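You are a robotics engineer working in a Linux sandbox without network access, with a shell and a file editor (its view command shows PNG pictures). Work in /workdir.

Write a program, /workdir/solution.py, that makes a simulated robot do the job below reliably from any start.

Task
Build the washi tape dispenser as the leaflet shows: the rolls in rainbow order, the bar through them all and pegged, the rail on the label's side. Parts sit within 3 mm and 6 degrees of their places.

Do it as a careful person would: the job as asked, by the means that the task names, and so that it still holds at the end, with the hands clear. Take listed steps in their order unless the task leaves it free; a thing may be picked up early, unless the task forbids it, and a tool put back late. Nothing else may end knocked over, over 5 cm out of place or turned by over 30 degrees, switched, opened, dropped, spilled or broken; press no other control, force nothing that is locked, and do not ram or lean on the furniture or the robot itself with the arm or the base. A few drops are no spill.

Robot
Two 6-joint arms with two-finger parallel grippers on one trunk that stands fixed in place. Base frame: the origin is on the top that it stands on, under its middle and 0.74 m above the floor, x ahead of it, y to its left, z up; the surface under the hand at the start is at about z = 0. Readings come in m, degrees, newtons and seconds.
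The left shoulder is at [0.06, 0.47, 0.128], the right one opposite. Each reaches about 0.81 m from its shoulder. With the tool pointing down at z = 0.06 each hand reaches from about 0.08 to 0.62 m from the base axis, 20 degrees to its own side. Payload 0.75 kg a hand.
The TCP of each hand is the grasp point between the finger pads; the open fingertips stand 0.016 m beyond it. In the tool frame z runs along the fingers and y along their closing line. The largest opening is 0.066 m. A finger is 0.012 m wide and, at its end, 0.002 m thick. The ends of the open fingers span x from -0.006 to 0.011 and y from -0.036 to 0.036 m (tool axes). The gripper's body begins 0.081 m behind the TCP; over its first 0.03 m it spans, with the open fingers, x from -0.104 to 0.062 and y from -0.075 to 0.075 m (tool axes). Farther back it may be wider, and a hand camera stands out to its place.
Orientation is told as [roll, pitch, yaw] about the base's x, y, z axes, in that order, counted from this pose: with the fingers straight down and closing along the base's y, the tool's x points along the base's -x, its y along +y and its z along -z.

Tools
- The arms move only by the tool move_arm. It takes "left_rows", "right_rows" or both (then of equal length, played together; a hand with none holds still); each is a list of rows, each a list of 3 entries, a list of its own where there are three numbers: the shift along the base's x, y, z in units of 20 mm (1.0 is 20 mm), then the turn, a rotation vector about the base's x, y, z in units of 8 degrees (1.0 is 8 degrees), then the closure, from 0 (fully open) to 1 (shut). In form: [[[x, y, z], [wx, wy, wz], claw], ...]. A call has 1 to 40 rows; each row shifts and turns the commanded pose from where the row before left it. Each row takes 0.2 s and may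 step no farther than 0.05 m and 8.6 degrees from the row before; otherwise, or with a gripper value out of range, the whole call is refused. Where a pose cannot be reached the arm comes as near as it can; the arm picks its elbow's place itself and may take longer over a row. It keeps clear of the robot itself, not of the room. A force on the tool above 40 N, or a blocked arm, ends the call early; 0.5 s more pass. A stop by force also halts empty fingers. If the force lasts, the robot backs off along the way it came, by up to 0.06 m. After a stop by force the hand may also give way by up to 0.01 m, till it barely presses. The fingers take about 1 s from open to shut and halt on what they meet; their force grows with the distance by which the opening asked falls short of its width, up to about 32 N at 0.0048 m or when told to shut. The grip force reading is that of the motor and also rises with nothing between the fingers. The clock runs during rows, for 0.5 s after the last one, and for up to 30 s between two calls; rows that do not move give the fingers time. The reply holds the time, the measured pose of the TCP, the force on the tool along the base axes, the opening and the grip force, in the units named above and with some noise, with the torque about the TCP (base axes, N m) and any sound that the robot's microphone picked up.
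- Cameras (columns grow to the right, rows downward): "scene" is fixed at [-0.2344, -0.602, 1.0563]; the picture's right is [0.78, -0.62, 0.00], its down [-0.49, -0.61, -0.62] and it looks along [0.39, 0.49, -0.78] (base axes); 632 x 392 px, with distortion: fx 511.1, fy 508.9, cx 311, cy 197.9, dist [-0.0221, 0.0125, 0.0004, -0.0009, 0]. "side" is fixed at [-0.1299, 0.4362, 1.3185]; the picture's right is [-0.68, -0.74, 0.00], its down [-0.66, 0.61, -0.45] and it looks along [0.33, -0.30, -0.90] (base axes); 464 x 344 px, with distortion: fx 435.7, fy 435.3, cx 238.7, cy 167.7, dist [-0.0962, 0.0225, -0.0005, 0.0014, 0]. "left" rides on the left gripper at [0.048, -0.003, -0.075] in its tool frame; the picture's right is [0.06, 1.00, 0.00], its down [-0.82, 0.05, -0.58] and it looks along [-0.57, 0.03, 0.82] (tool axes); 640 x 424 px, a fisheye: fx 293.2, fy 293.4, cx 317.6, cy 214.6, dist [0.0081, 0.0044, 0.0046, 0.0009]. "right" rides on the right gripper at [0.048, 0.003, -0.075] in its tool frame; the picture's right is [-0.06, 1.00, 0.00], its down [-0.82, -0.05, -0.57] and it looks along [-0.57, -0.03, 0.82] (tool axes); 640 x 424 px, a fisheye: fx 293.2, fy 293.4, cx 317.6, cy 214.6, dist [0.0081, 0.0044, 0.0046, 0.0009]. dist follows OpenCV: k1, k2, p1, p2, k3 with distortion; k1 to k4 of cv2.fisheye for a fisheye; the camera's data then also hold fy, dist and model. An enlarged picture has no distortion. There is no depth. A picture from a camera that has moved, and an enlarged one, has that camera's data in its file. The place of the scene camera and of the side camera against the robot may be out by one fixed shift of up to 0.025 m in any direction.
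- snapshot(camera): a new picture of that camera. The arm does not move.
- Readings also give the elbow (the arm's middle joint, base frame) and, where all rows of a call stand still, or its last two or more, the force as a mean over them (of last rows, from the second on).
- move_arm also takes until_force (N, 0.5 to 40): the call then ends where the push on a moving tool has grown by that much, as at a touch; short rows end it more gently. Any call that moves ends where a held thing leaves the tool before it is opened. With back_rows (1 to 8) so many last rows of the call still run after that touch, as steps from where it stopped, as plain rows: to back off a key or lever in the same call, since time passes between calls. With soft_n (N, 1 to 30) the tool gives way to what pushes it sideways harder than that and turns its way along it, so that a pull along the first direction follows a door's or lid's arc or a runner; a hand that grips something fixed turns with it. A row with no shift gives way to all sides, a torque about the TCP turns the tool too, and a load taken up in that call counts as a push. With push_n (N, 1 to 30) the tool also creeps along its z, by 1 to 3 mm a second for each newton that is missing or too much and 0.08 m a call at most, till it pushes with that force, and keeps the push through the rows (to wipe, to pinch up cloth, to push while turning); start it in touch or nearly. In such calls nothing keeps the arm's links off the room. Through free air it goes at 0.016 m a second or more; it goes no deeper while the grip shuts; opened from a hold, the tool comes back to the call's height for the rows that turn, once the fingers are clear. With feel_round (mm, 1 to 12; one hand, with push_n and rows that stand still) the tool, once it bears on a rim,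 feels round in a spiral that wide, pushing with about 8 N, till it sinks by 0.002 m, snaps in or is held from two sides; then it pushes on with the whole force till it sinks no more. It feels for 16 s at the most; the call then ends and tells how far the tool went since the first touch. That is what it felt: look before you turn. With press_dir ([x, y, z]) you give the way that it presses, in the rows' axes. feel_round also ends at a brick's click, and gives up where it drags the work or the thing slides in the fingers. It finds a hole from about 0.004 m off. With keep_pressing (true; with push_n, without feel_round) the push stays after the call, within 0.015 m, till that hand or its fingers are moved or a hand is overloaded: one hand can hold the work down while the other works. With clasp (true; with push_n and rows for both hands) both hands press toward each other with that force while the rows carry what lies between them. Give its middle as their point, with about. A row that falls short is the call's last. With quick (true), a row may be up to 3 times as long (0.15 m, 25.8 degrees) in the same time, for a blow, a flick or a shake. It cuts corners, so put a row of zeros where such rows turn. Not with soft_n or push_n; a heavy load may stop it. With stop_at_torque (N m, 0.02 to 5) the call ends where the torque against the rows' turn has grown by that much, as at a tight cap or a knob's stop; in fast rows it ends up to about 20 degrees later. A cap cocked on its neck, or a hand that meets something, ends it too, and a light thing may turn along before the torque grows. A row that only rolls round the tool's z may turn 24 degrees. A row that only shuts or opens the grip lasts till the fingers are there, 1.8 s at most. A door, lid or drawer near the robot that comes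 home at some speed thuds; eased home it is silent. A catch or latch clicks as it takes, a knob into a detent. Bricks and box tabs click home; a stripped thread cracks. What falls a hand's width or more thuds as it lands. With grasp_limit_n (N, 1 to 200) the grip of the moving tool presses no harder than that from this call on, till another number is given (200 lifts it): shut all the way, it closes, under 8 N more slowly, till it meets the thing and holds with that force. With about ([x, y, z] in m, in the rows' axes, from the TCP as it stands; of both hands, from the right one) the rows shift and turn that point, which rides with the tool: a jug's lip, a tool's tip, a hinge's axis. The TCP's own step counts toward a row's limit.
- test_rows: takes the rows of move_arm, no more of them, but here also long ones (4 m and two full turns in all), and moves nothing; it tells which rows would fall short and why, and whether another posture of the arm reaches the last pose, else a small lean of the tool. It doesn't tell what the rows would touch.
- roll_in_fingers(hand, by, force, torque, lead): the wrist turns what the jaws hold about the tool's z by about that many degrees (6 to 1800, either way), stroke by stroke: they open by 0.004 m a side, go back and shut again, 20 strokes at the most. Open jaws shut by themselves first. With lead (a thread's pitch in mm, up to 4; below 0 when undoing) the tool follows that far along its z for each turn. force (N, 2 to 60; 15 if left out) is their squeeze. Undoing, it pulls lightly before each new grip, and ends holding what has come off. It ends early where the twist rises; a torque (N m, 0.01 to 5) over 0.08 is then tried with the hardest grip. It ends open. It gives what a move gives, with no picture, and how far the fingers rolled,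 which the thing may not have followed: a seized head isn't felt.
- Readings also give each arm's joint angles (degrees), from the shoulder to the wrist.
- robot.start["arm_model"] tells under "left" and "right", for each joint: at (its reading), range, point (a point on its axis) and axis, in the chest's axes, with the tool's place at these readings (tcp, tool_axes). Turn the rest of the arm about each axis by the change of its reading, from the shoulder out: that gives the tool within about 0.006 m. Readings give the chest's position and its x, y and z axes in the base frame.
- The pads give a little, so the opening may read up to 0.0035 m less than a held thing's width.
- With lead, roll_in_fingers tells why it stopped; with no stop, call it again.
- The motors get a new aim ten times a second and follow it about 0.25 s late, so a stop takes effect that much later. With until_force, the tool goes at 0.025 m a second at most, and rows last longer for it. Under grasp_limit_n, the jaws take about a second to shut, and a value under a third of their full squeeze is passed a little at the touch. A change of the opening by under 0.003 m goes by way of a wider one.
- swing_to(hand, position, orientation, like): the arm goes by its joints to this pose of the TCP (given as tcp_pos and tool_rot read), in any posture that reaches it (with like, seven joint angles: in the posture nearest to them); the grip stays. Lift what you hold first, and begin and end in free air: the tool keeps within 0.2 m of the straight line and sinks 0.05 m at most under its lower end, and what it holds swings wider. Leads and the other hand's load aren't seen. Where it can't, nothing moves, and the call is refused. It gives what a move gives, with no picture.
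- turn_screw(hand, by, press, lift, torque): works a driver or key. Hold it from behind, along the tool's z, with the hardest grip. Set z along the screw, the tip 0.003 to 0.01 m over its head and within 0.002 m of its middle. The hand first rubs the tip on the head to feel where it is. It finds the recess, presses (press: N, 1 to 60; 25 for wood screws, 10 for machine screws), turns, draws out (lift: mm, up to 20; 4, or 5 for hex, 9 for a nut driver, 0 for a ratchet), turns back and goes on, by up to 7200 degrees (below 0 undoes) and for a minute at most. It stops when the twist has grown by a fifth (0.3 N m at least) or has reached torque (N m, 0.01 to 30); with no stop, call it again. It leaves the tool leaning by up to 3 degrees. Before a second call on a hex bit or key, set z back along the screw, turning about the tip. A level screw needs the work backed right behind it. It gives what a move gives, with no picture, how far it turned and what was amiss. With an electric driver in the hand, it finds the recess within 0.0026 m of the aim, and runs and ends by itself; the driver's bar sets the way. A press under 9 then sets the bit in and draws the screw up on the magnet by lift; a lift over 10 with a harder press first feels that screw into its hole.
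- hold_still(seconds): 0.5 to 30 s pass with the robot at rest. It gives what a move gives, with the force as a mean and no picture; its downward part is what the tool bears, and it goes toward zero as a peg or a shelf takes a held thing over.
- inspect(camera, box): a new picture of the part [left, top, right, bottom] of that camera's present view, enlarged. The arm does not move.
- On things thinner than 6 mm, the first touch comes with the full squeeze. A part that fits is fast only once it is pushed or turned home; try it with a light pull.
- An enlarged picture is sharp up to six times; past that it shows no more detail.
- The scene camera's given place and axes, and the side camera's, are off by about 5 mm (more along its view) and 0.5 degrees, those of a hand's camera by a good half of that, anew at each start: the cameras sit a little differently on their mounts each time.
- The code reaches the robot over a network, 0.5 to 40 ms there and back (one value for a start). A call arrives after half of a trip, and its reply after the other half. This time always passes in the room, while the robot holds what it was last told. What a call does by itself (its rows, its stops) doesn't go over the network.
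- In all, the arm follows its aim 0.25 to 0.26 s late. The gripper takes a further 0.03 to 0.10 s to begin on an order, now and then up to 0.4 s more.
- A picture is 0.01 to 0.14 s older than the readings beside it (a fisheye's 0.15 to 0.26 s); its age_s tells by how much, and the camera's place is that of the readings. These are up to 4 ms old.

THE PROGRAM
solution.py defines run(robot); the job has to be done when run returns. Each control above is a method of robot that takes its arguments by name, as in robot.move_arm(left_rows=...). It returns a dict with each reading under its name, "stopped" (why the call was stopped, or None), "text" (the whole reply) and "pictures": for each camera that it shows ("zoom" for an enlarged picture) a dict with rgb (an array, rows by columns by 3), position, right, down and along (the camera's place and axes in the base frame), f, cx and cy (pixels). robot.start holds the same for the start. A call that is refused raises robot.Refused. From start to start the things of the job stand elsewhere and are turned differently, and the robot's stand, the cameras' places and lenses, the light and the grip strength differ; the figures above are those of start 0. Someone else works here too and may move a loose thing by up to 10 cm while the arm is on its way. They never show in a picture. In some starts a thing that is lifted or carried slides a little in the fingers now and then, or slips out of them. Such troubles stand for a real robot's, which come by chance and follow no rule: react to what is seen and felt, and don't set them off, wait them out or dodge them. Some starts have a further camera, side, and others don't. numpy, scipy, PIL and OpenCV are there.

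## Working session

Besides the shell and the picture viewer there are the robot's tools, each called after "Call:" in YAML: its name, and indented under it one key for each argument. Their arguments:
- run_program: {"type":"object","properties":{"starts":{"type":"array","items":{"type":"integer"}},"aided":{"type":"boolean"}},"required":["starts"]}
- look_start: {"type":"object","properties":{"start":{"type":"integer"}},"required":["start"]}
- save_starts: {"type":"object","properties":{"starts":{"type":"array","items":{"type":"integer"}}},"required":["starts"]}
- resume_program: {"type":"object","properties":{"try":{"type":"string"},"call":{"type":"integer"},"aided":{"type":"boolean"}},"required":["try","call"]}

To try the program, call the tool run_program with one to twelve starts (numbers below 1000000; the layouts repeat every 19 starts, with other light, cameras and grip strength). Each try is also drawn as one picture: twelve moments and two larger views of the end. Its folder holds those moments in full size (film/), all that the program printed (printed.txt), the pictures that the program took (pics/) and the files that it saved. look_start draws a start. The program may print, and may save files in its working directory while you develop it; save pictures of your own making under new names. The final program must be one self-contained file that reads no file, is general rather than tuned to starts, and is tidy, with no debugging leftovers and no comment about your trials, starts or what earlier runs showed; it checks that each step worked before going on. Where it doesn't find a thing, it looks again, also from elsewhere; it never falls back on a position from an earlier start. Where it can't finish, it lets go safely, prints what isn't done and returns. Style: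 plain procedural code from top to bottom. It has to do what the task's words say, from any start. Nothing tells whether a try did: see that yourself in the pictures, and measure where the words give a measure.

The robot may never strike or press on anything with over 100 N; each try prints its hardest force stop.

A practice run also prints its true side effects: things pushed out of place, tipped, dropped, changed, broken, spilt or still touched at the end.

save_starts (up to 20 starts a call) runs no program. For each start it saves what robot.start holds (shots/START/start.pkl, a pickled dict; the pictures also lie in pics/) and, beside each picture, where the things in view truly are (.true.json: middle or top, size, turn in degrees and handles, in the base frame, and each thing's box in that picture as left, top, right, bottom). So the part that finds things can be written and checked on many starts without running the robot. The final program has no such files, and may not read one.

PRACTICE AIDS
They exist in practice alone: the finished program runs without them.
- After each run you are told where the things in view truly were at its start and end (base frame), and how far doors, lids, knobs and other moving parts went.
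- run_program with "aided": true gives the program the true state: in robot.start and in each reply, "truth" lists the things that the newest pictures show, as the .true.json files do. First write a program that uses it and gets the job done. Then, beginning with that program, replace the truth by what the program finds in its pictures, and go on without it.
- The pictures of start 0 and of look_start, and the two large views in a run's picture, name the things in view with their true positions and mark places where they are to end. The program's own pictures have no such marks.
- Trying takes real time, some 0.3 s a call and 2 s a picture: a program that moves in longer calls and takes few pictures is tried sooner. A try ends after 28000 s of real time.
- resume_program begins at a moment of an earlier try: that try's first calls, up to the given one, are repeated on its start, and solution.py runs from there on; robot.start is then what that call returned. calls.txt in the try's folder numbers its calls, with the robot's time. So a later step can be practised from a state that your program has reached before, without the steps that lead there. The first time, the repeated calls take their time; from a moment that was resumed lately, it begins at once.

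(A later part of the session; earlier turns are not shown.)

```bash
cd /workdir; cat runs/004*/printed.txt | cut -c1-700; ls runs/004*/pics | wc -l
```

```text
0.57 0.8 [0, 0, 0] cmd [315.7 158.  249.7] err [0.1 0.2 0. ] [0.8, 0.5, -0.3] [50.7, 9.6, 0.0, 73.6, -0.1, 97.8, 50.3] [-1.4, 2.0, -3.0] 0.066 0.0 None []
0.50 1.5 [0, 0, 0] cmd [315.7 158.  249.7] err [0.1 0.2 0. ] [0.8, 0.5, -0.3] [50.7, 9.6, 0.0, 73.6, -0.1, 97.8, 50.3] [-2.3, 1.6, -2.0] 0.066 0.2 None []
1.29 3.0 [-50, 0, -100] cmd [265.7 158.  149.7] err [-0.6  0.1 -2.7] [1.5, 0.8, -0.4] [56.7, 5.6, 0.0, 98.7, -0.1, 77.4, 56.3] [6.5, -10.1, 0.7] 0.066 0.1 None []
0.65 3.7 [0, 0, 0] cmd [265.7 158.  149.7] err [-0.8  0.3 -2.7] [1.4, 0.8, -0.4] [56.7, 5.5, 0.0, 98.8, -0.1, 77.3, 56.3] [7.1, -9.9, 0.9] 0.066 0.0 None []
1.03 5.3 [0, 0, 0] cmd [265.7 158.  149.7] err [-0.9  0.4 -2.7] [1.4, 0.8, -0.4] [56.7, 5.5, 0.0, 98.9, -0.1, 77.3, 56.3] [5.8, -9.2, 1.7] 0.066 0.0 None []
0.83 6.0 [2, 0, 0] cmd [267.7 158.  149.7] err [-2.9  0.5 -2.7] [1.4, 0.8, -0.4] [56.7, 5.5, 0.0, 98.9, -0.1, 77.3, 56.3] [2.5, -3.6, -1.6] 0.066 0.0 None []
0.53 6.7 [2, 0, 0] cmd [269.7 158.  149.7] err [-3.3  1.5 -2.6] [1.4, 0.8, -0.3] [56.5, 5.5, 0.0, 98.9, -0.1, 77.3, 56.1] [0.0, -1.0, -0.8] 0.066 0.0 None []
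0.50 7.4 [2, 0, 0] cmd [271.7 158.  149.7] err [-3.8  2.4 -2.7] [1.4, 0.8, -0.3] [56.1, 5.5, 0.0, 98.9, -0.1, 77.3, 55.8] [-2.7, 2.9, -2.7] 0.066 0.1 None []
0.46 8.2 [2, 0, 0] cmd [273.7 158.  149.7] err [-3.8  2.3 -1.4] [1.2, 0.6, -0.3] [55.9, 5.5, 0.0, 98.6, -0.1, 77.3, 55.6] [-4.4, 5.2, -2.8] 0.066 0.1 None []
0.52 8.9 [2, 0, 0] cmd [275.7 158.  149.7] err [-2.8  2.6  0. ] [0.9, 0.5, -0.3] [55.5, 5.5, 0.0, 98.4, -0.1, 77.2, 55.2] [-5.1, 6.1, -2.3] 0.066 0.1 None []
0.53 9.6 [2, 0, 0] cmd [277.7 158.  149.7] err [-3.   3.6  0.2] [0.9, 0.4, -0.2] [55.2, 5.5, 0.0, 98.3, -0.1, 77.2, 55.0] [-5.3, 6.7, -1.5] 0.066 0.1 None []
0.52 10.3 [2, 0, 0] cmd [279.7 158.  149.7] err [-3.8  2.4  1.9] [0.6, 0.3, -0.3] [55.2, 5.5, 0.0, 98.0, -0.1, 77.3, 54.9] [-5.6, 7.8, -1.8] 0.066 0.0 None []
0.89 11.1 [2, 0, 0] cmd [281.7 158.  149.7] err [-3.6  2.2  1. ] [0.7, 0.3, -0.3] [54.9, 5.9, 0.0, 97.6, -0.1, 77.3, 54.5] [-6.1, 7.8, -2.4] 0.066 0.0 None []
0.53 11.8 [-2, 0, 0] cmd [279.7 158.  149.7] err [-1.4  2.3  1.1] [0.7, 0.3, -0.3] [54.9, 5.9, 0.0, 97.6, -0.1, 77.3, 54.5] [-1.2, 1.5, -1.2] 0.066 0.0 None []
0.58 12.5 [-2, 0, 0] cmd [277.7 158.  149.7] err [-0.8  1.3  1.1] [0.7, 0.3, -0.3] [55.1, 5.9, 0.0, 97.6, -0.1, 77.3, 54.8] [2.1, -2.8, 1.5] 0.066 0.1 None []
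0.56 13.2 [-2, 0, 0] cmd [275.7 158.  149.7] err [0.6 0.8 1.2] [0.7, 0.3, -0.3] [55.2, 5.9, 0.0, 97.6, -0.1, 77.3, 54.9] [3.9, -3.5, 2.3] 0.066 0.0 None []
0.62 14.0 [-2, 0, 0] cmd [273.7 158.  149.7] err [0.7 0.4 0.7] [0.8, 0.4, -0.3] [55.5, 5.8, 0.0, 97.8, -0.1, 77.3, 55.2] [4.5, -6.1, 2.4] 0.066 0.1 None []
0.56 14.7 [-2, 0, 0] cmd [271.7 158.  149.7] err [ 0.7  1.4 -1.8] [1.1, 0.6, -0.3] [55.7, 5.8, 0.0, 98.2, -0.1, 77.3, 55.4] [6.5, -7.8, 1.9] 0.066 0.0 None []
0.58 15.4 [-2, 0, 0] cmd [269.7 158.  149.7] err [ 1.4  1.5 -2.3] [1.2, 0.7, -0.3] [55.8, 5.8, 0.0, 98.4, -0.1, 77.2, 55.5] [6.5, -8.6, -0.2] 0.066 0.0 None []
0.86 16.1 [-2, 0, 0] cmd [267.7 158.  149.7] err [ 1.5  1.9 -2.5] [1.3, 0.7, -0.3] [56.1, 5.5, 0.0, 98.8, -0.1, 77.2, 55.7] [7.6, -9.9, 0.8] 0.066 0.1 None []
0.54 16.9 [-2, 0, 0] cmd [265.7 158.  149.7] err [ 1.2  1.3 -2.3] [1.3, 0.7, -0.4] [56.4, 5.4, 0.0, 98.9, -0.1, 77.2, 56.0] [6.2, -9.7, 2.0] 0.066 0.0 None []
0.63 17.6 [0, 2, 0] cmd [265.7 160.  149.7] err [ 0.7 -0.6 -2.1] [1.2, 0.7, -0.4] [56.5, 5.3, 0.0, 98.9, -0.1, 77.2, 56.1] [6.6, -9.2, 1.2] 0.066 0.0 None []
0.60 18.3 [0, 2, 0] cmd [265.7 162.  149.7] err [-0.5 -1.  -2.5] [1.3, 0.7, -0.4] [56.5, 5.0, 0.0, 99.4, -0.1, 77.0, 56.1] [6.3, -10.6, 1.3] 0.066 0.1 None []
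0.54 19.1 [0, 2, 0] cmd [265.7 164.  149.7] err [-0.6  0.1 -2.6] [1.3, 0.7, -0.3] [56.2, 4.6, 0.0, 100.1, -0.1, 76.9, 55.9] [6.5, -9.4, 0.6] 0.066 0.1 None []
0.55 19.8 [0, 2, 0] cmd [265.7 166.  149.7] err [-0.9  0.  -2.1] [1.3, 0.7, -0.3] [56.1, 4.2, 0.0, 100.4, -0.1, 76.9, 55.8] [5.9, -9.0, 1.2] 0.066 0.1 None []
0.53 20.5 [0, 2, 0] cmd [265.7 168.  149.7] err [-0.6  0.1 -1.9] [1.2, 0.7, -0.3] [55.9, 3.9, 0.0, 100.8, -0.1, 76.8, 55.6] [5.6, -10.3, 0.5] 0.066 0.1 None []
0.91 21.2 [0, 2, 0] cmd [265.7 170.  149.7] err [-1.  -1.  -2.1] [1.3, 0.7, -0.3] [55.8, 3.7, 0.0, 101.0, -0.1, 76.7, 55.6] [6.1, -9.9, 0.9] 0.066 0.0 None []
0.61 22.0 [0, 2, 0] cmd [265.7 172.  149.7] err [-1.8 -0.4 -1.6] [1.2, 0.7, -0.3] [55.7, 3.2, 0.0, 101.6, -0.1, 76.6, 55.4] [5.9, -9.7, 0.8] 0.066 0.0 None []
0.61 22.7 [0, 2, 0] cmd [265.7 174.  149.7] err [-0.5 -0.6 -2.3] [1.2, 0.7, -0.2] [55.4, 3.2, 0.0, 101.8, -0.1, 76.6, 55.1] [6.8, -9.7, 1.0] 0.066 0.0 None []
0.57 23.4 [0, -2, 0] cmd [265.7 172.  149.7] err [-0.5  1.4 -2.2] [1.2, 0.7, -0.2] [55.4, 3.1, 0.0, 101.8, -0.1, 76.5, 55.1] [2.4, -4.0, -2.4] 0.066 0.0 None []
0.58 24.1 [0, -2, 0] cmd [265.7 170.  149.7] err [-0.5  3.4 -2.1] [1.2, 0.7, -0.2] [55.4, 3.1, 0.0, 101.8, -0.1, 76.5, 55.1] [-0.1, 1.7, -4.0] 0.066 0.0 None []
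0.56 24.9 [0, -2, 0] cmd [265.7 168.  149.7] err [-0.4  4.  -1.1] [1.1, 0.6, -0.3] [55.5, 3.1, 0.0, 101.6, -0.1, 76.6, 55.2] [-2.8, 3.9, -3.8] 0.066 0.0 None []
0.52 25.6 [0, -2, 0] cmd [265.7 166.  149.7] err [-0.2  3.9  0.9] [0.7, 0.4, -0.3] [55.7, 3.1, 0.0, 101.2, -0.1, 76.6, 55.3] [-3.6, 6.7, -3.2] 0.066 0.1 None []
0.86 26.3 [0, -2, 0] cmd [265.7 164.  149.7] err [0.  4.8 1.6] [0.6, 0.3, -0.3] [55.7, 3.2, 0.0, 101.0, -0.1, 76.6, 55.4] [-5.2, 8.2, -2.6] 0.066 0.0 None []
0.57 27.0 [0, -2, 0] cmd [265.7 162.  149.7] err [-0.6  5.1  1.1] [0.6, 0.3, -0.3] [56.0, 3.4, 0.0, 100.7, -0.1, 76.6, 55.6] [-5.7, 7.9, -2.2] 0.066 0.0 None []
0.56 27.8 [0, -2, 0] cmd [265.7 160.  149.7] err [-1.2  5.3  1.7] [0.6, 0.3, -0.4] [56.2, 3.6, 0.0, 100.4, -0.1, 76.7, 55.8] [-5.1, 7.8, -3.3] 0.066 0.1 None []
0.60 28.5 [0, -2, 0] cmd [265.7 158.  149.7] err [-1.1  4.7  1.1] [0.7, 0.3, -0.4] [56.4, 4.1, 0.0, 100.0, -0.1, 76.7, 56.0] [-5.3, 7.5, -4.0] 0.066 0.0 None []
0.65 29.2 [0, 0, 2] cmd [265.7 158.  151.7] err [-0.8  4.1  0.9] [0.7, 0.3, -0.4] [56.4, 4.1, 0.0, 99.5, -0.1, 77.1, 56.0] [-4.1, 8.5, -2.8] 0.066 0.1 None []
0.58 29.9 [0, 0, 2] cmd [265.7 158.  153.7] err [-0.2  3.2  0.3] [0.6, 0.3, -0.4] [56.4, 4.2, 0.0, 99.2, -0.1, 77.3, 56.0] [-4.9, 6.8, -3.5] 0.066 0.1 None []
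0.71 30.7 [0, 0, 2] cmd [265.7 158.  155.7] err [-0.2  3.3 -0.1] [0.7, 0.3, -0.4] [56.4, 4.2, 0.0, 98.8, -0.1, 77.8, 56.0] [-3.9, 7.3, -2.8] 0.066 0.1 None []
0.94 31.4 [0, 0, 2] cmd [265.7 158.  157.7] err [-0.2  3.4 -0.6] [0.8, 0.4, -0.4] [56.4, 4.2, 0.0, 98.6, -0.1, 78.1, 56.0] [-5.2, 5.9, -3.7] 0.066 0.1 None []
0.56 32.1 [0, 0, 2] cmd [265.7 158.  159.7] err [-0.9  3.9 -2.3] [1.0, 0.5, -0.4] [56.4, 4.2, 0.0, 98.5, -0.1, 78.5, 56.1] [-3.3, 3.9, -4.0] 0.066 0.2 None []
0.56 32.9 [0, 0, 2] cmd [265.7 158.  161.7] err [-0.9  3.8 -2.3] [1.1, 0.6, -0.4] [56.4, 4.2, 0.0, 98.1, -0.1, 79.0, 56.1] [-2.9, 4.2, -4.5] 0.066 0.1 None []
0.53 33.6 [0, 0, 2] cmd [265.7 158.  163.7] err [-0.6  3.4 -2.7] [1.1, 0.6, -0.4] [56.5, 4.2, 0.0, 97.8, -0.1, 79.3, 56.1] [-1.6, 3.8, -4.6] 0.066 0.0 None []
0.56 34.3 [0, 0, 2] cmd [265.7 158.  165.7] err [-0.5  3.  -2.3] [1.1, 0.6, -0.4] [56.5, 4.2, 0.0, 97.3, -0.1, 79.8, 56.1] [-1.9, 4.2, -4.5] 0.066 0.1 None []
0.60 35.0 [0, 0, -2] cmd [265.7 158.  163.7] err [-0.6  2.8 -0.1] [1.1, 0.6, -0.4] [56.5, 4.2, 0.0, 97.3, -0.1, 79.8, 56.1] [0.4, -0.6, -0.5] 0.066 0.1 None []
0.56 35.8 [0, 0, -2] cmd [265.7 158.  161.7] err [0. 2. 2.] [0.8, 0.4, -0.4] [56.5, 4.2, 0.0, 97.3, -0.1, 79.5, 56.1] [1.5, -1.7, 1.8] 0.066 0.1 None []
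0.93 36.5 [0, 0, -2] cmd [265.7 158.  159.7] err [-0.1  0.6  3.7] [0.5, 0.2, -0.4] [56.6, 4.2, 0.0, 97.3, -0.1, 79.1, 56.2] [3.2, -3.6, 2.7] 0.066 0.0 None []
0.56 37.2 [0, 0, -2] cmd [265.7 158.  157.7] err [-0.2  0.9  3.7] [0.5, 0.2, -0.4] [56.6, 4.2, 0.0, 97.7, -0.1, 78.7, 56.2] [2.3, -3.6, 3.6] 0.066 0.0 None []
0.59 37.9 [0, 0, -2] cmd [265.7 158.  155.7] err [-0.5  1.4  3. ] [0.5, 0.2, -0.4] [56.6, 4.2, 0.0, 98.2, -0.1, 78.2, 56.2] [1.9, -3.7, 3.9] 0.066 0.1 None []
0.52 38.6 [0, 0, -2] cmd [265.7 158.  153.7] err [-0.2  1.1  3.8] [0.4, 0.1, -0.4] [56.6, 4.2, 0.0, 98.4, -0.1, 77.8, 56.2] [1.7, -1.8, 3.6] 0.066 0.1 None []
0.60 39.4 [0, 0, -2] cmd [265.7 158.  151.7] err [-0.8  1.3  4. ] [0.4, 0.1, -0.4] [56.6, 4.2, 0.0, 98.8, -0.1, 77.4, 56.2] [1.5, -3.3, 3.7] 0.066 0.1 None []
0.57 40.1 [0, 0, -2] cmd [265.7 158.  149.7] err [-0.2  0.6  5.4] [0.2, 0.0, -0.4] [56.6, 4.2, 0.0, 98.9, -0.1, 77.1, 56.2] [0.3, -0.6, 4.5] 0.066 0.1 None []
6.854037046432495 [0.2649, 0.1594, 0.1531]
1.05 51.5 [0, 0, 0] cmd [265.7 158.  149.7] err [-0.9  1.3  3.3] [0.5, 0.2, -0.4] [56.6, 4.3, 0.0, 99.2, -0.1, 77.0, 56.2] [-1.1, 1.2, 1.1] 0.0531 0.0 None []
0.84 52.5 [0, 0, 0] cmd [265.7 158.  149.7] err [-0.9  1.4  3.2] [0.5, 0.2, -0.4] [56.6, 4.3, 0.0, 99.2, -0.1, 77.0, 56.2] [-0.7, 1.8, 1.6] 0.0399 0.0 None []
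0.66 53.4 [0, 0, 0] cmd [265.7 158.  149.7] err [-1.5  1.1  3. ] [0.4, 0.4, -0.4] [56.6, 4.3, 0.0, 99.2, 0.1, 77.0, 56.2] [-0.3, 0.3, 2.6] 0.0261 0.0 None []
0.67 54.3 [0, 0, 0] cmd [265.7 158.  149.7] err [-1.4  1.4  2.4] [0.5, 0.4, -0.4] [56.6, 4.4, 0.0, 99.2, 0.1, 77.0, 56.2] [-3.7, 4.9, -0.8] 0.0129 0.1 None []
0.66 55.2 [0, 0, 0] cmd [265.7 158.  149.7] err [-0.9  1.2  2.3] [0.5, 0.2, -0.4] [56.6, 4.4, 0.0, 99.2, 0.0, 76.9, 56.2] [1.4, -1.0, 3.0] 0.0059 0.0 None []
0.68 56.2 [0, 0, 0] cmd [265.7 158.  149.7] err [-1.   1.4  2.3] [0.6, 0.3, -0.4] [56.6, 4.5, 0.0, 99.2, -0.1, 77.0, 56.2] [-1.4, 1.6, 0.2] 0.0 24.4 None []
1.5106613636016846 taken dict_keys(['stopped', 'text', 'taken', 'truth', 'pictures'])
1.1238791942596436 2.33 times; it has an f, cx and cy of its own {'position': array([0.2181, 0.1559, 0.2275]), 'right': array([-0.0525,  0.9986,  0.011 ]), 'down': array([0.8194, 0.0368, 0.5721]), 'along': array([ 0.5708,  0.039 , -0.8201]), 'f': 684.4, 'cx': 312.6, 'cy': 468.2, 'age_s': 0.179} (640, 640, 3)
1.065213918685913 0.51 times; it has an f, cx and cy of its own {'position': array([0.2181, 0.1559, 0.2275]), 'right': array([-0.0525,  0.9986,  0.011 ]), 'down': array([0.8194, 0.0367, 0.5721]), 'along': array([ 0.5708,  0.039 , -0.8201]), 'f': 149.2, 'cx': 319.8, 'cy': 319.8, 'age_s': 0.152}
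0.9210872650146484 1.12 times; it has an f, cx and cy of its own {'position': array([0.2181, 0.1559, 0.2275]), 'right': array([-0.0525,  0.9986,  0.011 ]), 'down': array([0.8194, 0.0367, 0.5721]), 'along': array([ 0.5708,  0.039 , -0.8201]), 'f': 328.0, 'cx': -63.6, 'cy': 703.3, 'age_s': 0.172}
0.17977213859558105 {'stopped': None, 'text': 'left hand would fall short: row 1 (row 1: the arm is stretched; short by 0.095 m and 0.0 degrees; no clear posture reaches the last pose from here)', 'left hand would fall short': 'row 1 (row 1: the arm is stretched; short by 0.095 m and 0.0 degrees; no clear posture reaches the last pose from here)', 'truth': [{'name': 'dispenser base', 'centre': [0.404, -0.126, 0.015], 'size': [0.17, 0.08, 0.03], 'yaw': 51.0, 'tilt': 0, 'foot_top_z': [0.0, 0.03]}, {'name': 'dotted tape roll', 'centre': [0.163, 0.112, 0.029], 'size': [0.042, 0.042, 0.015], 'yaw': 154.0, 'tilt': 90, 'foot_top_z': [0.007, 0.051]}, {'name': 'dotted tape roll', 'centre': [0.228, 0.
0.0807046890258789 {'stopped': None, 'text': 'every row is in reach', 'every row is in reach': '', 'truth': [{'name': 'dispenser base', 'centre': [0.404, -0.126, 0.015], 'size': [0.17, 0.08, 0.03], 'yaw': 51.0, 'tilt': 0, 'foot_top_z': [0.0, 0.03]}, {'name': 'dotted tape roll', 'centre': [0.163, 0.112, 0.029], 'size': [0.042, 0.042, 0.015], 'yaw': 154.0, 'tilt': 90, 'foot_top_z': [0.007, 0.051]}, {'name': 'dotted tape roll', 'centre': [0.228, 0.247, 0.029], 'size': [0.042, 0.042, 0.015], 'yaw': 154.0, 'tilt': 90, 'foot_top_z': [0.007, 0.051]}, {'name': 'dotted tape roll', 'centre': [0.119, 0.022, 0.029], 'size': [0.042, 0.042, 0.015], 'yaw': 154.0, 'tilt': 90, 'foot_top_z': [0.007, 0.051]}, 
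5.84 64.9 [0, 100, 50] cmd [265.7 258.  199.7] err [ 0.5 -2.1 -1.3] [0.7, 0.8, -0.5] [46.0, -10.7, 0.0, 107.5, 0.1, 84.3, 45.4] [6.0, -7.8, 1.3] 0.066 0.0 None []
16
```

```bash
cd /workdir && cat > mont.py <<'E'
import sys
from PIL import Image, ImageDraw
def mont(files,out,cols=3,scale=1.0):
    ims=[Image.open(f).convert('RGB') if isinstance(f,str) else Image.fromarray(f) for f in files]
    w=max(i.width for i in ims);h=max(i.height for i in ims)
    W=Image.new('RGB',(w*min(cols,len(ims)),h*((len(ims)+cols-1)//cols)))
    for i,im in enumerate(ims):
        W.paste(im,((i%cols)*w,(i//cols)*h))
    if scale!=1: W=W.resize((int(W.width*scale),int(W.height*scale)),Image.LANCZOS)
    for i,im in enumerate(ims):
        if isinstance(files[i],str): ImageDraw.Draw(W).text((int((i%cols)*w*scale)+3,int((i//cols)*h*scale)+3),files[i].split('/')[-1],fill=(255,255,0))
    W.save(out)
if __name__=='__main__':
    mont(sys.argv[3:],'/workdir/v/a.png',int(sys.argv[1]),float(sys.argv[2]))
E
ls runs/004*/pics; python3 mont.py 2 1 $(ls runs/004*/pics/*.png | tail -4)
```

```text
000_left.json
000_left.png
000_right.json
000_right.png
000_scene.json
000_scene.png
000_side.json
000_side.png
070_left.json
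070_left.png
071_zoom.json
071_zoom.png
072_zoom.json
072_zoom.png
073_zoom.json
073_zoom.png
```

View /workdir/v/a.png

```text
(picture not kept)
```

```bash
mkdir -p /workdir/src /workdir/exp && cd /workdir && cat > exp/lib0.py <<'E'
import pickle, time
import numpy as np
from scipy.spatial.transform import Rotation as Rot
from scipy.optimize import least_squares
SIGN={'left':-1.0,'right':1.0}
SH={'left':np.array([60,470,128.]),'right':np.array([60,-470,128.])}
UA=np.hypot(300,60);BEND=np.arctan2(60,300);FA=300.;TL=199.8
def rx(a): c,s=np.cos(a),np.sin(a); return np.array([[1,0,0],[0,c,-s],[0,s,c]])
def ry(a): c,s=np.cos(a),np.sin(a); return np.array([[c,0,s],[0,1,0],[-s,0,c]])
def rz(a): c,s=np.cos(a),np.sin(a); return np.array([[c,-s,0],[s,c,0],[0,0,1]])
D=np.pi/180
def pose(R,p):
    T=np.eye(4);T[:3,:3]=R;T[:3,3]=p;return T
def fk(h,q):
    s=SIGN[h];W=rz(s*q[0])
    R=W@ry(q[1]+q[2])@rz(s*q[3])@ry(q[4])@rz(s*q[5])
    p=SH[h]+W@(ry(q[1]+BEND)[:,2]*UA+ry(q[1]+q[2])[:,2]*FA)+R[:,2]*TL
    return pose(R,p)
def ik(h,T):
    s=SIGN[h];w=T[:3,3]-T[:3,2]*TL-SH[h]
    ph=np.arctan2(w[1],w[0]);r=np.hypot(w[0],w[1]);d=np.linalg.norm(w)
    c=(d*d-UA*UA-FA*FA)/(2*UA*FA)
    if c>0.99: return None
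    e=np.arccos(c);a=np.arctan2(r,w[2])-np.arctan2(FA*np.sin(e),UA+FA*c)
    M=(rz(ph)@ry(a+e)).T@T[:3,:3]
    q=np.array([s*ph,a-BEND,e+BEND,s*np.arctan2(M[1,2],M[0,2]),np.arccos(M[2,2]),s*np.arctan2(M[2,1],-M[2,0])])
    if abs(q[5])>172*D or q[4]>123*D or q[1]>68*D or abs(q[3])>170*D: return None
    return q
def read_pose(r,h):
    a=np.array(r[h+'_tool_rot'])*D
    return pose(rz(a[2])@ry(a[1])@rx(a[0])@ry(np.pi),np.array(r[h+'_tcp_pos'])*1000)
def read_q(r,h): return np.array(r[h+'_joint angles'])[[0,1,3,4,5,6]]*D
class G: pass
def init(robot):
    G.robot=robot;G.r=robot.start;G.cmd={h:read_pose(G.r,h) for h in SIGN};G.claw={h:0 for h in SIGN};G.log=[];G.n=0
def rows_of(h,path,claw=None):
    rows=[]
    if claw is not None: G.claw[h]=claw
    for T in path:
        A=G.cmd[h]
        rows.append([((T[:3,3]-A[:3,3])/20).tolist(),(Rot.from_matrix(T[:3,:3]@A[:3,:3].T).as_rotvec()/D/8).tolist(),G.claw[h]])
        G.cmd[h]=T
    return rows
def jpath(h,T,n=None):
    q0=ik(h,G.cmd[h]);q1=ik(h,T)
    k=n or 1
    while True:
        P=[fk(h,q0+(q1-q0)*t) for t in np.linspace(0,1,k+1)]
        if all(np.linalg.norm(a[:3,3]-b[:3,3])<45 and Rot.from_matrix(a[:3,:3]@b[:3,:3].T).magnitude()<8.3*D for a,b in zip(P,P[1:])): return P[1:]
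        k+=1
def play(paths,**kw):
    rows={h+'_rows':rows_of(h,P) for h,P in paths.items()}
    n=len(next(iter(rows.values())))
    for i in range(0,n,40):
        G.r=G.robot.move_arm(**{k:v[i:i+40] for k,v in rows.items()},**kw)
        if G.r['stopped']: print('STOP',G.r['stopped'])
    return G.r
def go(tail=1,**T):
    n=max(len(jpath(h,t)) for h,t in T.items())
    return play({h:jpath(h,t,n)+[t]*tail for h,t in T.items()})
def fish(x,y):
    r=np.hypot(x,y)+1e-9;t=np.arctan(r);t=t*(1+.0081*t**2+.0044*t**4+.0046*t**6+.0009*t**8)
    return 317.6+293.2*x*t/r,214.6+293.4*y*t/r
def zoom(cam,box,tag):
    r=G.robot.inspect(camera=cam,box=[int(round(b)) for b in box]);p=r['pictures']['zoom']
    G.log.append(dict(tag=tag,cam=cam,box=box,pic={k:v for k,v in p.items() if k!='rgb'},read={k:v for k,v in G.r.items() if k not in('pictures','text','truth')},truth=r.get('truth')))
    pickle.dump(G.log,open('log.pkl','wb'))
    return p
def hzoom(h,cx,cy,half,tag):
    a=fish(cx-half,cy);b=fish(cx+half,cy)
    return zoom(h,[a[0],a[1]-10,b[0],a[1]+10],tag)
def fzoom(cam,X,size,tag):
    p=G.robot.start['pictures'][cam];d=np.array(X)/1000-p['position'];z=d@p['along']
    u=p['cx']+p['f']*(d@p['right'])/z;v=p['cy']+p['f']*(d@p['down'])/z;s=p['f']*size/2000/z
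    H,W=p['rgb'].shape[:2]
    b=[max(0,u-s),max(0,v-s*.6),min(W,u+s),min(H,v+s*.6)]
    if b[2]-b[0]>8 and b[3]-b[1]>8: return zoom(cam,b,tag)
def tool(p,yaw=0,tilt=0,side=0): return pose(rz(yaw*D)@rx(side*D)@ry(np.pi+tilt*D),p)
E
cat > exp/e1.py <<'E'
def run(robot):
    init(robot);t0=time.time()
    for h in SIGN: print(h,np.round(fk(h,read_q(G.r,h))-read_pose(G.r,h),3),ik(h,read_pose(G.r,h))/D)
    th={}
    for t in robot.start['truth']: th.setdefault(t['name'],[]).append(t)
    park={h:tool([250,-SIGN[h]*380,260],SIGN[h]*25) for h in SIGN}
    go(**park)
    for h in SIGN:
        hzoom(h,0,-0.35,1.3,'park'); hzoom(h,0,-0.1,0.5,'open')
    for cam in ('scene','side'):
        if cam not in robot.start['pictures']: continue
        for n,s in (('dispenser base',230),('parts holder',260),('roll holder',340),('spindle bar',260)):
            fzoom(cam,np.array(th[n][0]['centre'])*1000,s,n)
    rng=np.random.default_rng(int(th['dispenser base'][0]['centre'][0]*1000))
    def views(h,name,n,zs=(90,170)):
        c=np.array(th[name][0]['centre'])*1000
        hd=np.arctan2(c[1]-SH[h][1],c[0]-SH[h][0])/D
        out=[]
        for y in np.linspace(-140,140,n):
            for k in range(200):
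                z=rng.uniform(*zs)
                T=tool([0,0,0],hd+y,rng.uniform(-25,30),rng.uniform(-12,12))
                T[:3,3]=c-T[:3,2]*z+T[:3,0]*rng.uniform(0,30)*-1+T[:3,1]*rng.uniform(-20,20)
                if ik(h,T) is not None and T[0,3]<420 and (T[:3,3]-T[:3,2]*130)[0]<400 and np.hypot(*(T[:3,3]-T[:3,2]*130)[:2])>150: out.append(T);break
        return out
    for h in SIGN:
        for T in views(h,'dispenser base',14):
            go(**{h:T}); hzoom(h,0,-0.45,0.7,'dispenser base')
        for nm in (('parts holder','roll holder') if h=='left' else ('notched rail',)):
            V=views(h,nm,6,(110,150))
            if nm!='roll holder': V=V[::-1]
            for T in V:
                go(**{h:T}); hzoom(h,0,-0.45,0.7,nm)
        go(**{h:park[h]})
    print('real',time.time()-t0,t0)
E
cat exp/lib0.py exp/e1.py > solution.py
```

```text
(no output)
```

Call:
run_program:
  starts: [5,12,13,1]
  aided: true

```text
start 5: the program ran to its end; ended at 100 s after 107 calls; force stops 0; side effects: none; picture: runs/005_start5/film.png
truly, at the start (base frame, m): dispenser base middle [0.226, 0.023, 0.015], turned -160.0 degrees; dotted tape roll middle [0.189, 0.238, 0.029], turned -179.0 degrees; dotted tape roll middle [0.185, 0.388, 0.029], turned -179.0 degrees; dotted tape roll middle [0.191, 0.138, 0.029], turned -179.0 degrees; dotted tape roll middle [0.188, 0.288, 0.029], turned -179.0 degrees; dotted tape roll middle [0.19, 0.188, 0.029], turned -179.0 degrees; dotted tape roll middle [0.186, 0.338, 0.029], turned -179.0 degrees; end cheek middle [0.391, 0.241, 0.035], turned -81.0 degrees; lock peg middle [0.344, -0.065, 0.006], turned -73.0 degrees; end cheek middle [0.4, 0.187, 0.035], turned -81.0 degrees; lock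 peg middle [0.288, 0.423, 0.006], turned 41.0 degrees; spindle bar middle [0.106, -0.198, 0.018], turned -116.0 degrees; notched rail middle [0.153, -0.221, 0.016], turned -116.0 degrees; parts holder middle [0.403, 0.167, 0.011], turned -81.0 degrees; leaflet middle [0.593, 0.095, 0.133], turned -96.0 degrees; roll holder middle [0.187, 0.263, 0.007], turned -89.0 degrees
truly, at the end (base frame, m): dispenser base middle [0.226, 0.023, 0.015], turned -160.0 degrees; dotted tape roll middle [0.189, 0.238, 0.029], turned -179.0 degrees; dotted tape roll middle [0.185, 0.388, 0.029], turned -179.0 degrees; dotted tape roll middle [0.191, 0.138, 0.029], turned -179.0 degrees; dotted tape roll middle [0.188, 0.288, 0.029], turned -179.0 degrees; dotted tape roll middle [0.19, 0.188, 0.029], turned -179.0 degrees; dotted tape roll middle [0.186, 0.338, 0.029], turned -179.0 degrees; end cheek middle [0.391, 0.241, 0.035], turned -81.0 degrees; lock peg middle [0.344, -0.065, 0.006], turned -73.0 degrees; end cheek middle [0.4, 0.187, 0.035], turned -81.0 degrees; lock peg middle [0.288, 0.423, 0.006], turned 41.0 degrees; spindle bar middle [0.106, -0.198, 0.018], turned -116.0 degrees; notched rail middle [0.153, -0.221, 0.016], turned -116.0 degrees; roll holder middle [0.187, 0.263, 0.007], turned -89.0 degrees; bar rest middle [0.129, -0.209, 0.007], turned -116.0 degrees; parts holder middle [0.403, 0.167, 0.011], turned -81.0 degrees
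left [[ 0.     0.    -0.001  0.484]
 [ 0.     0.    -0.    -0.053]
 [ 0.001 -0.     0.    -0.118]
 [ 0.     0.     0.     0.   ]] [2.82465720e+01 3.48380364e+00 7.97235940e+01 6.49141677e-02
 9.75514484e+01 2.80528440e+01]
right [[ 0.     0.    -0.001  0.348]
 [ 0.    -0.    -0.     0.227]
 [ 0.001 -0.     0.    -0.295]
 [ 0.     0.     0.     0.   ]] [ 5.57334399e+01  3.75862108e+01  3.61258803e+01 -4.24475085e-02
  1.07230422e+02  5.55177090e+01]
real 190.32201671600342 1798035887.4559934

start 12: the program ran to its end; ended at 99 s after 99 calls; force stops 0; side effects: none; picture: runs/005_start12/film.png
truly, at the start (base frame, m): dispenser base middle [0.23, -0.048, 0.015], turned -8.0 degrees; dotted tape roll middle [0.225, 0.16, 0.029], turned -178.0 degrees; dotted tape roll middle [0.22, 0.31, 0.029], turned -178.0 degrees; dotted tape roll middle [0.228, 0.06, 0.029], turned -178.0 degrees; dotted tape roll middle [0.224, 0.21, 0.029], turned -178.0 degrees; dotted tape roll middle [0.227, 0.11, 0.029], turned -178.0 degrees; dotted tape roll middle [0.222, 0.26, 0.029], turned -178.0 degrees; end cheek middle [0.483, 0.204, 0.035], turned -94.0 degrees; lock peg middle [0.397, 0.187, 0.006], turned 4.0 degrees; end cheek middle [0.479, 0.149, 0.035], turned -94.0 degrees; lock peg middle [0.331, -0.317, 0.006], turned 94.0 degrees; spindle bar middle [0.237, -0.253, 0.018], turned -81.0 degrees; notched rail middle [0.288, -0.246, 0.016], turned -81.0 degrees; parts holder middle [0.478, 0.129, 0.011], turned -94.0 degrees; leaflet middle [0.525, -0.235, 0.133], turned -91.0 degrees; roll holder middle [0.223, 0.185, 0.007], turned -88.0 degrees
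truly, at the end (base frame, m): dispenser base middle [0.23, -0.048, 0.015], turned -8.0 degrees; dotted tape roll middle [0.225, 0.16, 0.029], turned -178.0 degrees; dotted tape roll middle [0.22, 0.31, 0.029], turned -178.0 degrees; dotted tape roll middle [0.228, 0.06, 0.029], turned -178.0 degrees; dotted tape roll middle [0.224, 0.21, 0.029], turned -178.0 degrees; dotted tape roll middle [0.227, 0.11, 0.029], turned -178.0 degrees; dotted tape roll middle [0.222, 0.26, 0.029], turned -178.0 degrees; end cheek middle [0.483, 0.204, 0.035], turned -94.0 degrees; lock peg middle [0.397, 0.187, 0.006], turned 4.0 degrees; end cheek middle [0.479, 0.149, 0.035], turned -94.0 degrees; lock peg middle [0.331, -0.317, 0.006], turned 94.0 degrees; spindle bar middle [0.237, -0.253, 0.018], turned -81.0 degrees; notched rail middle [0.288, -0.246, 0.016], turned -81.0 degrees; bar rest middle [0.262, -0.249, 0.007], turned -81.0 degrees; roll holder middle [0.223, 0.185, 0.007], turned -88.0 degrees; leaflet middle [0.525, -0.235, 0.133], turned -91.0 degrees
left [[ 0.    -0.    -0.001  0.026]
 [-0.     0.    -0.001  0.021]
 [ 0.001 -0.001  0.    -0.069]
 [ 0.     0.     0.     0.   ]] [ 4.20305591e+01  1.23909391e+01  7.63994258e+01 -5.48071032e-02
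  9.21980552e+01  4.18246533e+01]
right [[ 0.     0.    -0.001  0.732]
 [ 0.    -0.    -0.001 -0.181]
 [ 0.001 -0.001  0.    -0.585]
 [ 0.     0.     0.     0.   ]] [ 5.26931187e+01  1.96617395e+01  6.57977984e+01 -1.29621472e-02
  9.55403670e+01  5.23877910e+01]
real 179.33605217933655 1798035887.991636

start 13: the program ran to its end; ended at 101 s after 107 calls; force stops 0; side effects: none; picture: runs/005_start13/film.png
truly, at the start (base frame, m): dispenser base middle [0.208, -0.013, 0.015], turned 169.0 degrees; dotted tape roll middle [0.162, 0.201, 0.029], turned -163.0 degrees; dotted tape roll middle [0.118, 0.344, 0.029], turned -163.0 degrees; dotted tape roll middle [0.191, 0.105, 0.029], turned -163.0 degrees; dotted tape roll middle [0.148, 0.249, 0.029], turned -163.0 degrees; dotted tape roll middle [0.177, 0.153, 0.029], turned -163.0 degrees; dotted tape roll middle [0.133, 0.297, 0.029], turned -163.0 degrees; end cheek middle [0.372, 0.296, 0.035], turned -117.0 degrees; lock peg middle [0.317, 0.008, 0.006], turned 64.0 degrees; end cheek middle [0.347, 0.247, 0.035], turned -117.0 degrees; lock peg middle [0.225, -0.111, 0.006], turned 26.0 degrees; spindle bar middle [0.099, -0.301, 0.018], turned -55.0 degrees; notched rail middle [0.142, -0.271, 0.016], turned -55.0 degrees; parts holder middle [0.338, 0.229, 0.011], turned -117.0 degrees; leaflet middle [0.561, 0.018, 0.133], turned -81.0 degrees; roll holder middle [0.154, 0.225, 0.007], turned -73.0 degrees
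truly, at the end (base frame, m): dispenser base middle [0.208, -0.013, 0.015], turned 169.0 degrees; dotted tape roll middle [0.162, 0.201, 0.029], turned -163.0 degrees; dotted tape roll middle [0.118, 0.344, 0.029], turned -163.0 degrees; dotted tape roll middle [0.191, 0.105, 0.029], turned -163.0 degrees; dotted tape roll middle [0.148, 0.249, 0.029], turned -163.0 degrees; dotted tape roll middle [0.177, 0.153, 0.029], turned -163.0 degrees; dotted tape roll middle [0.133, 0.297, 0.029], turned -163.0 degrees; end cheek middle [0.372, 0.296, 0.035], turned -117.0 degrees; lock peg middle [0.317, 0.008, 0.006], turned 64.0 degrees; end cheek middle [0.347, 0.247, 0.035], turned -117.0 degrees; lock peg middle [0.225, -0.111, 0.006], turned 26.0 degrees; spindle bar middle [0.099, -0.301, 0.018], turned -55.0 degrees; notched rail middle [0.142, -0.271, 0.016], turned -55.0 degrees; parts holder middle [0.338, 0.229, 0.011], turned -117.0 degrees; bar rest middle [0.121, -0.286, 0.007], turned -55.0 degrees; roll holder middle [0.154, 0.225, 0.007], turned -73.0 degrees
left [[ 0.     0.002  0.     0.074]
 [ 0.002  0.    -0.001 -0.647]
 [-0.    -0.001 -0.     0.064]
 [ 0.     0.     0.     0.   ]] [3.94528913e+01 3.14567607e+00 8.03810354e+01 5.76874902e-02
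 9.73316054e+01 3.93567700e+01]
right [[ 0.    -0.    -0.001  0.503]
 [-0.    -0.    -0.001  0.072]
 [ 0.001 -0.001  0.    -0.856]
 [ 0.     0.     0.     0.   ]] [6.33689938e+01 3.53811500e+01 4.00401212e+01 4.14300277e-02
 1.05607504e+02 6.31758550e+01]
real 185.3910129070282 1798035884.519822

start 1: the program ran to its end; ended at 99 s after 107 calls; force stops 0; side effects: none; picture: runs/005_start1/film.png
truly, at the start (base frame, m): dispenser base middle [0.303, -0.011, 0.015], turned 89.0 degrees; dotted tape roll middle [0.139, 0.17, 0.029], turned -170.0 degrees; dotted tape roll middle [0.112, 0.318, 0.029], turned -170.0 degrees; dotted tape roll middle [0.156, 0.072, 0.029], turned -170.0 degrees; dotted tape roll middle [0.13, 0.219, 0.029], turned -170.0 degrees; dotted tape roll middle [0.148, 0.121, 0.029], turned -170.0 degrees; dotted tape roll middle [0.121, 0.269, 0.029], turned -170.0 degrees; end cheek middle [0.451, 0.187, 0.035], turned -86.0 degrees; lock peg middle [0.378, -0.046, 0.006], turned 62.0 degrees; end cheek middle [0.454, 0.132, 0.035], turned -86.0 degrees; lock peg middle [0.354, -0.09, 0.006], turned 158.0 degrees; spindle bar middle [0.158, -0.192, 0.018], turned -105.0 degrees; notched rail middle [0.208, -0.205, 0.016], turned -105.0 degrees; parts holder middle [0.456, 0.112, 0.011], turned -86.0 degrees; bar rest middle [0.183, -0.199, 0.007], turned -105.0 degrees; roll holder middle [0.133, 0.195, 0.007], turned -80.0 degrees
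truly, at the end (base frame, m): dispenser base middle [0.303, -0.011, 0.015], turned 89.0 degrees; dotted tape roll middle [0.139, 0.17, 0.029], turned -170.0 degrees; dotted tape roll middle [0.112, 0.318, 0.029], turned -170.0 degrees; dotted tape roll middle [0.156, 0.072, 0.029], turned -170.0 degrees; dotted tape roll middle [0.13, 0.219, 0.029], turned -170.0 degrees; dotted tape roll middle [0.148, 0.121, 0.029], turned -170.0 degrees; dotted tape roll middle [0.121, 0.269, 0.029], turned -170.0 degrees; end cheek middle [0.451, 0.187, 0.035], turned -86.0 degrees; lock peg middle [0.378, -0.046, 0.006], turned 62.0 degrees; end cheek middle [0.454, 0.132, 0.035], turned -86.0 degrees; lock peg middle [0.354, -0.09, 0.006], turned 158.0 degrees; spindle bar middle [0.158, -0.192, 0.018], turned -105.0 degrees; notched rail middle [0.208, -0.205, 0.016], turned -105.0 degrees; bar rest middle [0.183, -0.199, 0.007], turned -105.0 degrees; roll holder middle [0.133, 0.195, 0.007], turned -80.0 degrees; parts holder middle [0.456, 0.112, 0.011], turned -86.0 degrees
left [[ 0.    -0.    -0.001 -0.03 ]
 [-0.     0.    -0.    -0.355]
 [ 0.001 -0.     0.    -0.164]
 [ 0.     0.     0.     0.   ]] [ 4.07912498e+01  7.52131115e+00  8.29727920e+01 -6.52489162e-02
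  9.03519049e+01  4.05881891e+01]
right [[ 0.     0.    -0.002  0.229]
 [ 0.    -0.    -0.    -0.081]
 [ 0.002 -0.     0.    -0.182]
 [ 0.     0.     0.     0.   ]] [ 5.42539984e+01  2.83313792e+01  5.20780652e+01 -6.59734737e-02
  1.00531706e+02  5.40389818e+01]
real 185.54646587371826 1798035882.8018665
```

```bash
cd /workdir; ls runs; tail -qn1 runs/00[5-8]*/printed.txt
```

```text
002_start2
003_start0
004_start0
005_start1
005_start12
005_start13
005_start5
real 185.54646587371826 1798035882.8018665
real 179.33605217933655 1798035887.991636
real 185.3910129070282 1798035884.519822
real 190.32201671600342 1798035887.4559934
```

```bash
cd /workdir && cat > data.py <<'E'
import pickle,glob,numpy as np
from PIL import Image
def load(d):
    L=pickle.load(open(d+'/log.pkl','rb'))
    F=sorted(glob.glob(d+'/pics/*_zoom.png'),key=lambda f:int(f.split('/')[-1].split('_')[0]))
    assert len(F)==len(L),(len(F),len(L))
    for l,f in zip(L,F): l['file']=f
    return L
def rgb(l): return np.array(Image.open(l['file']).convert('RGB'))
E
python3 -c "
from data import *;from mont import mont
L=load('runs/005_start13')
print([(i,l['tag'][:5],l['cam']) for i,l in enumerate(L)])
mont([l['file'] for l in L if l['tag']=='dispenser base' and l['cam']=='left'][::2][:6],'v/a.png',3)
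mont([l['file'] for l in L if l['tag'] in('parts holder','notched rail','roll holder') and l['cam'] in('left','right')][::3],'v/b.png',3)
"
```

```text
[(0, 'park', 'left'), (1, 'open', 'left'), (2, 'park', 'right'), (3, 'open', 'right'), (4, 'dispe', 'scene'), (5, 'parts', 'scene'), (6, 'roll ', 'scene'), (7, 'spind', 'scene'), (8, 'dispe', 'side'), (9, 'parts', 'side'), (10, 'roll ', 'side'), (11, 'spind', 'side'), (12, 'dispe', 'left'), (13, 'dispe', 'left'), (14, 'dispe', 'left'), (15, 'dispe', 'left'), (16, 'dispe', 'left'), (17, 'dispe', 'left'), (18, 'dispe', 'left'), (19, 'dispe', 'left'), (20, 'dispe', 'left'), (21, 'dispe', 'left'), (22, 'dispe', 'left'), (23, 'dispe', 'left'), (24, 'dispe', 'left'), (25, 'dispe', 'left'), (26, 'parts', 'left'), (27, 'parts', 'left'), (28, 'parts', 'left'), (29, 'parts', 'left'), (30, 'parts', 'left'), (31, 'parts', 'left'), (32, 'roll ', 'left'), (33, 'roll ', 'left'), (34, 'roll ', 'left'), (35, 'roll ', 'left'), (36, 'roll ', 'left'), (37, 'roll ', 'left'), (38, 'dispe', 'right'), (39, 'dispe', 'right'), (40, 'dispe', 'right'), (41, 'dispe', 'right'), (42, 'dispe', 'right'), (43, 'dispe', 'right'), (44, 'dispe', 'right'), (45, 'dispe', 'right'), (46, 'dispe', 'right'), (47, 'dispe', 'right'), (48, 'dispe', 'right'), (49, 'dispe', 'right'), (50, 'dispe', 'right'), (51, 'dispe', 'right'), (52, 'notch', 'right'), (53, 'notch', 'right'), (54, 'notch', 'right'), (55, 'notch', 'right'), (56, 'notch', 'right'), (57, 'notch', 'right')]
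```

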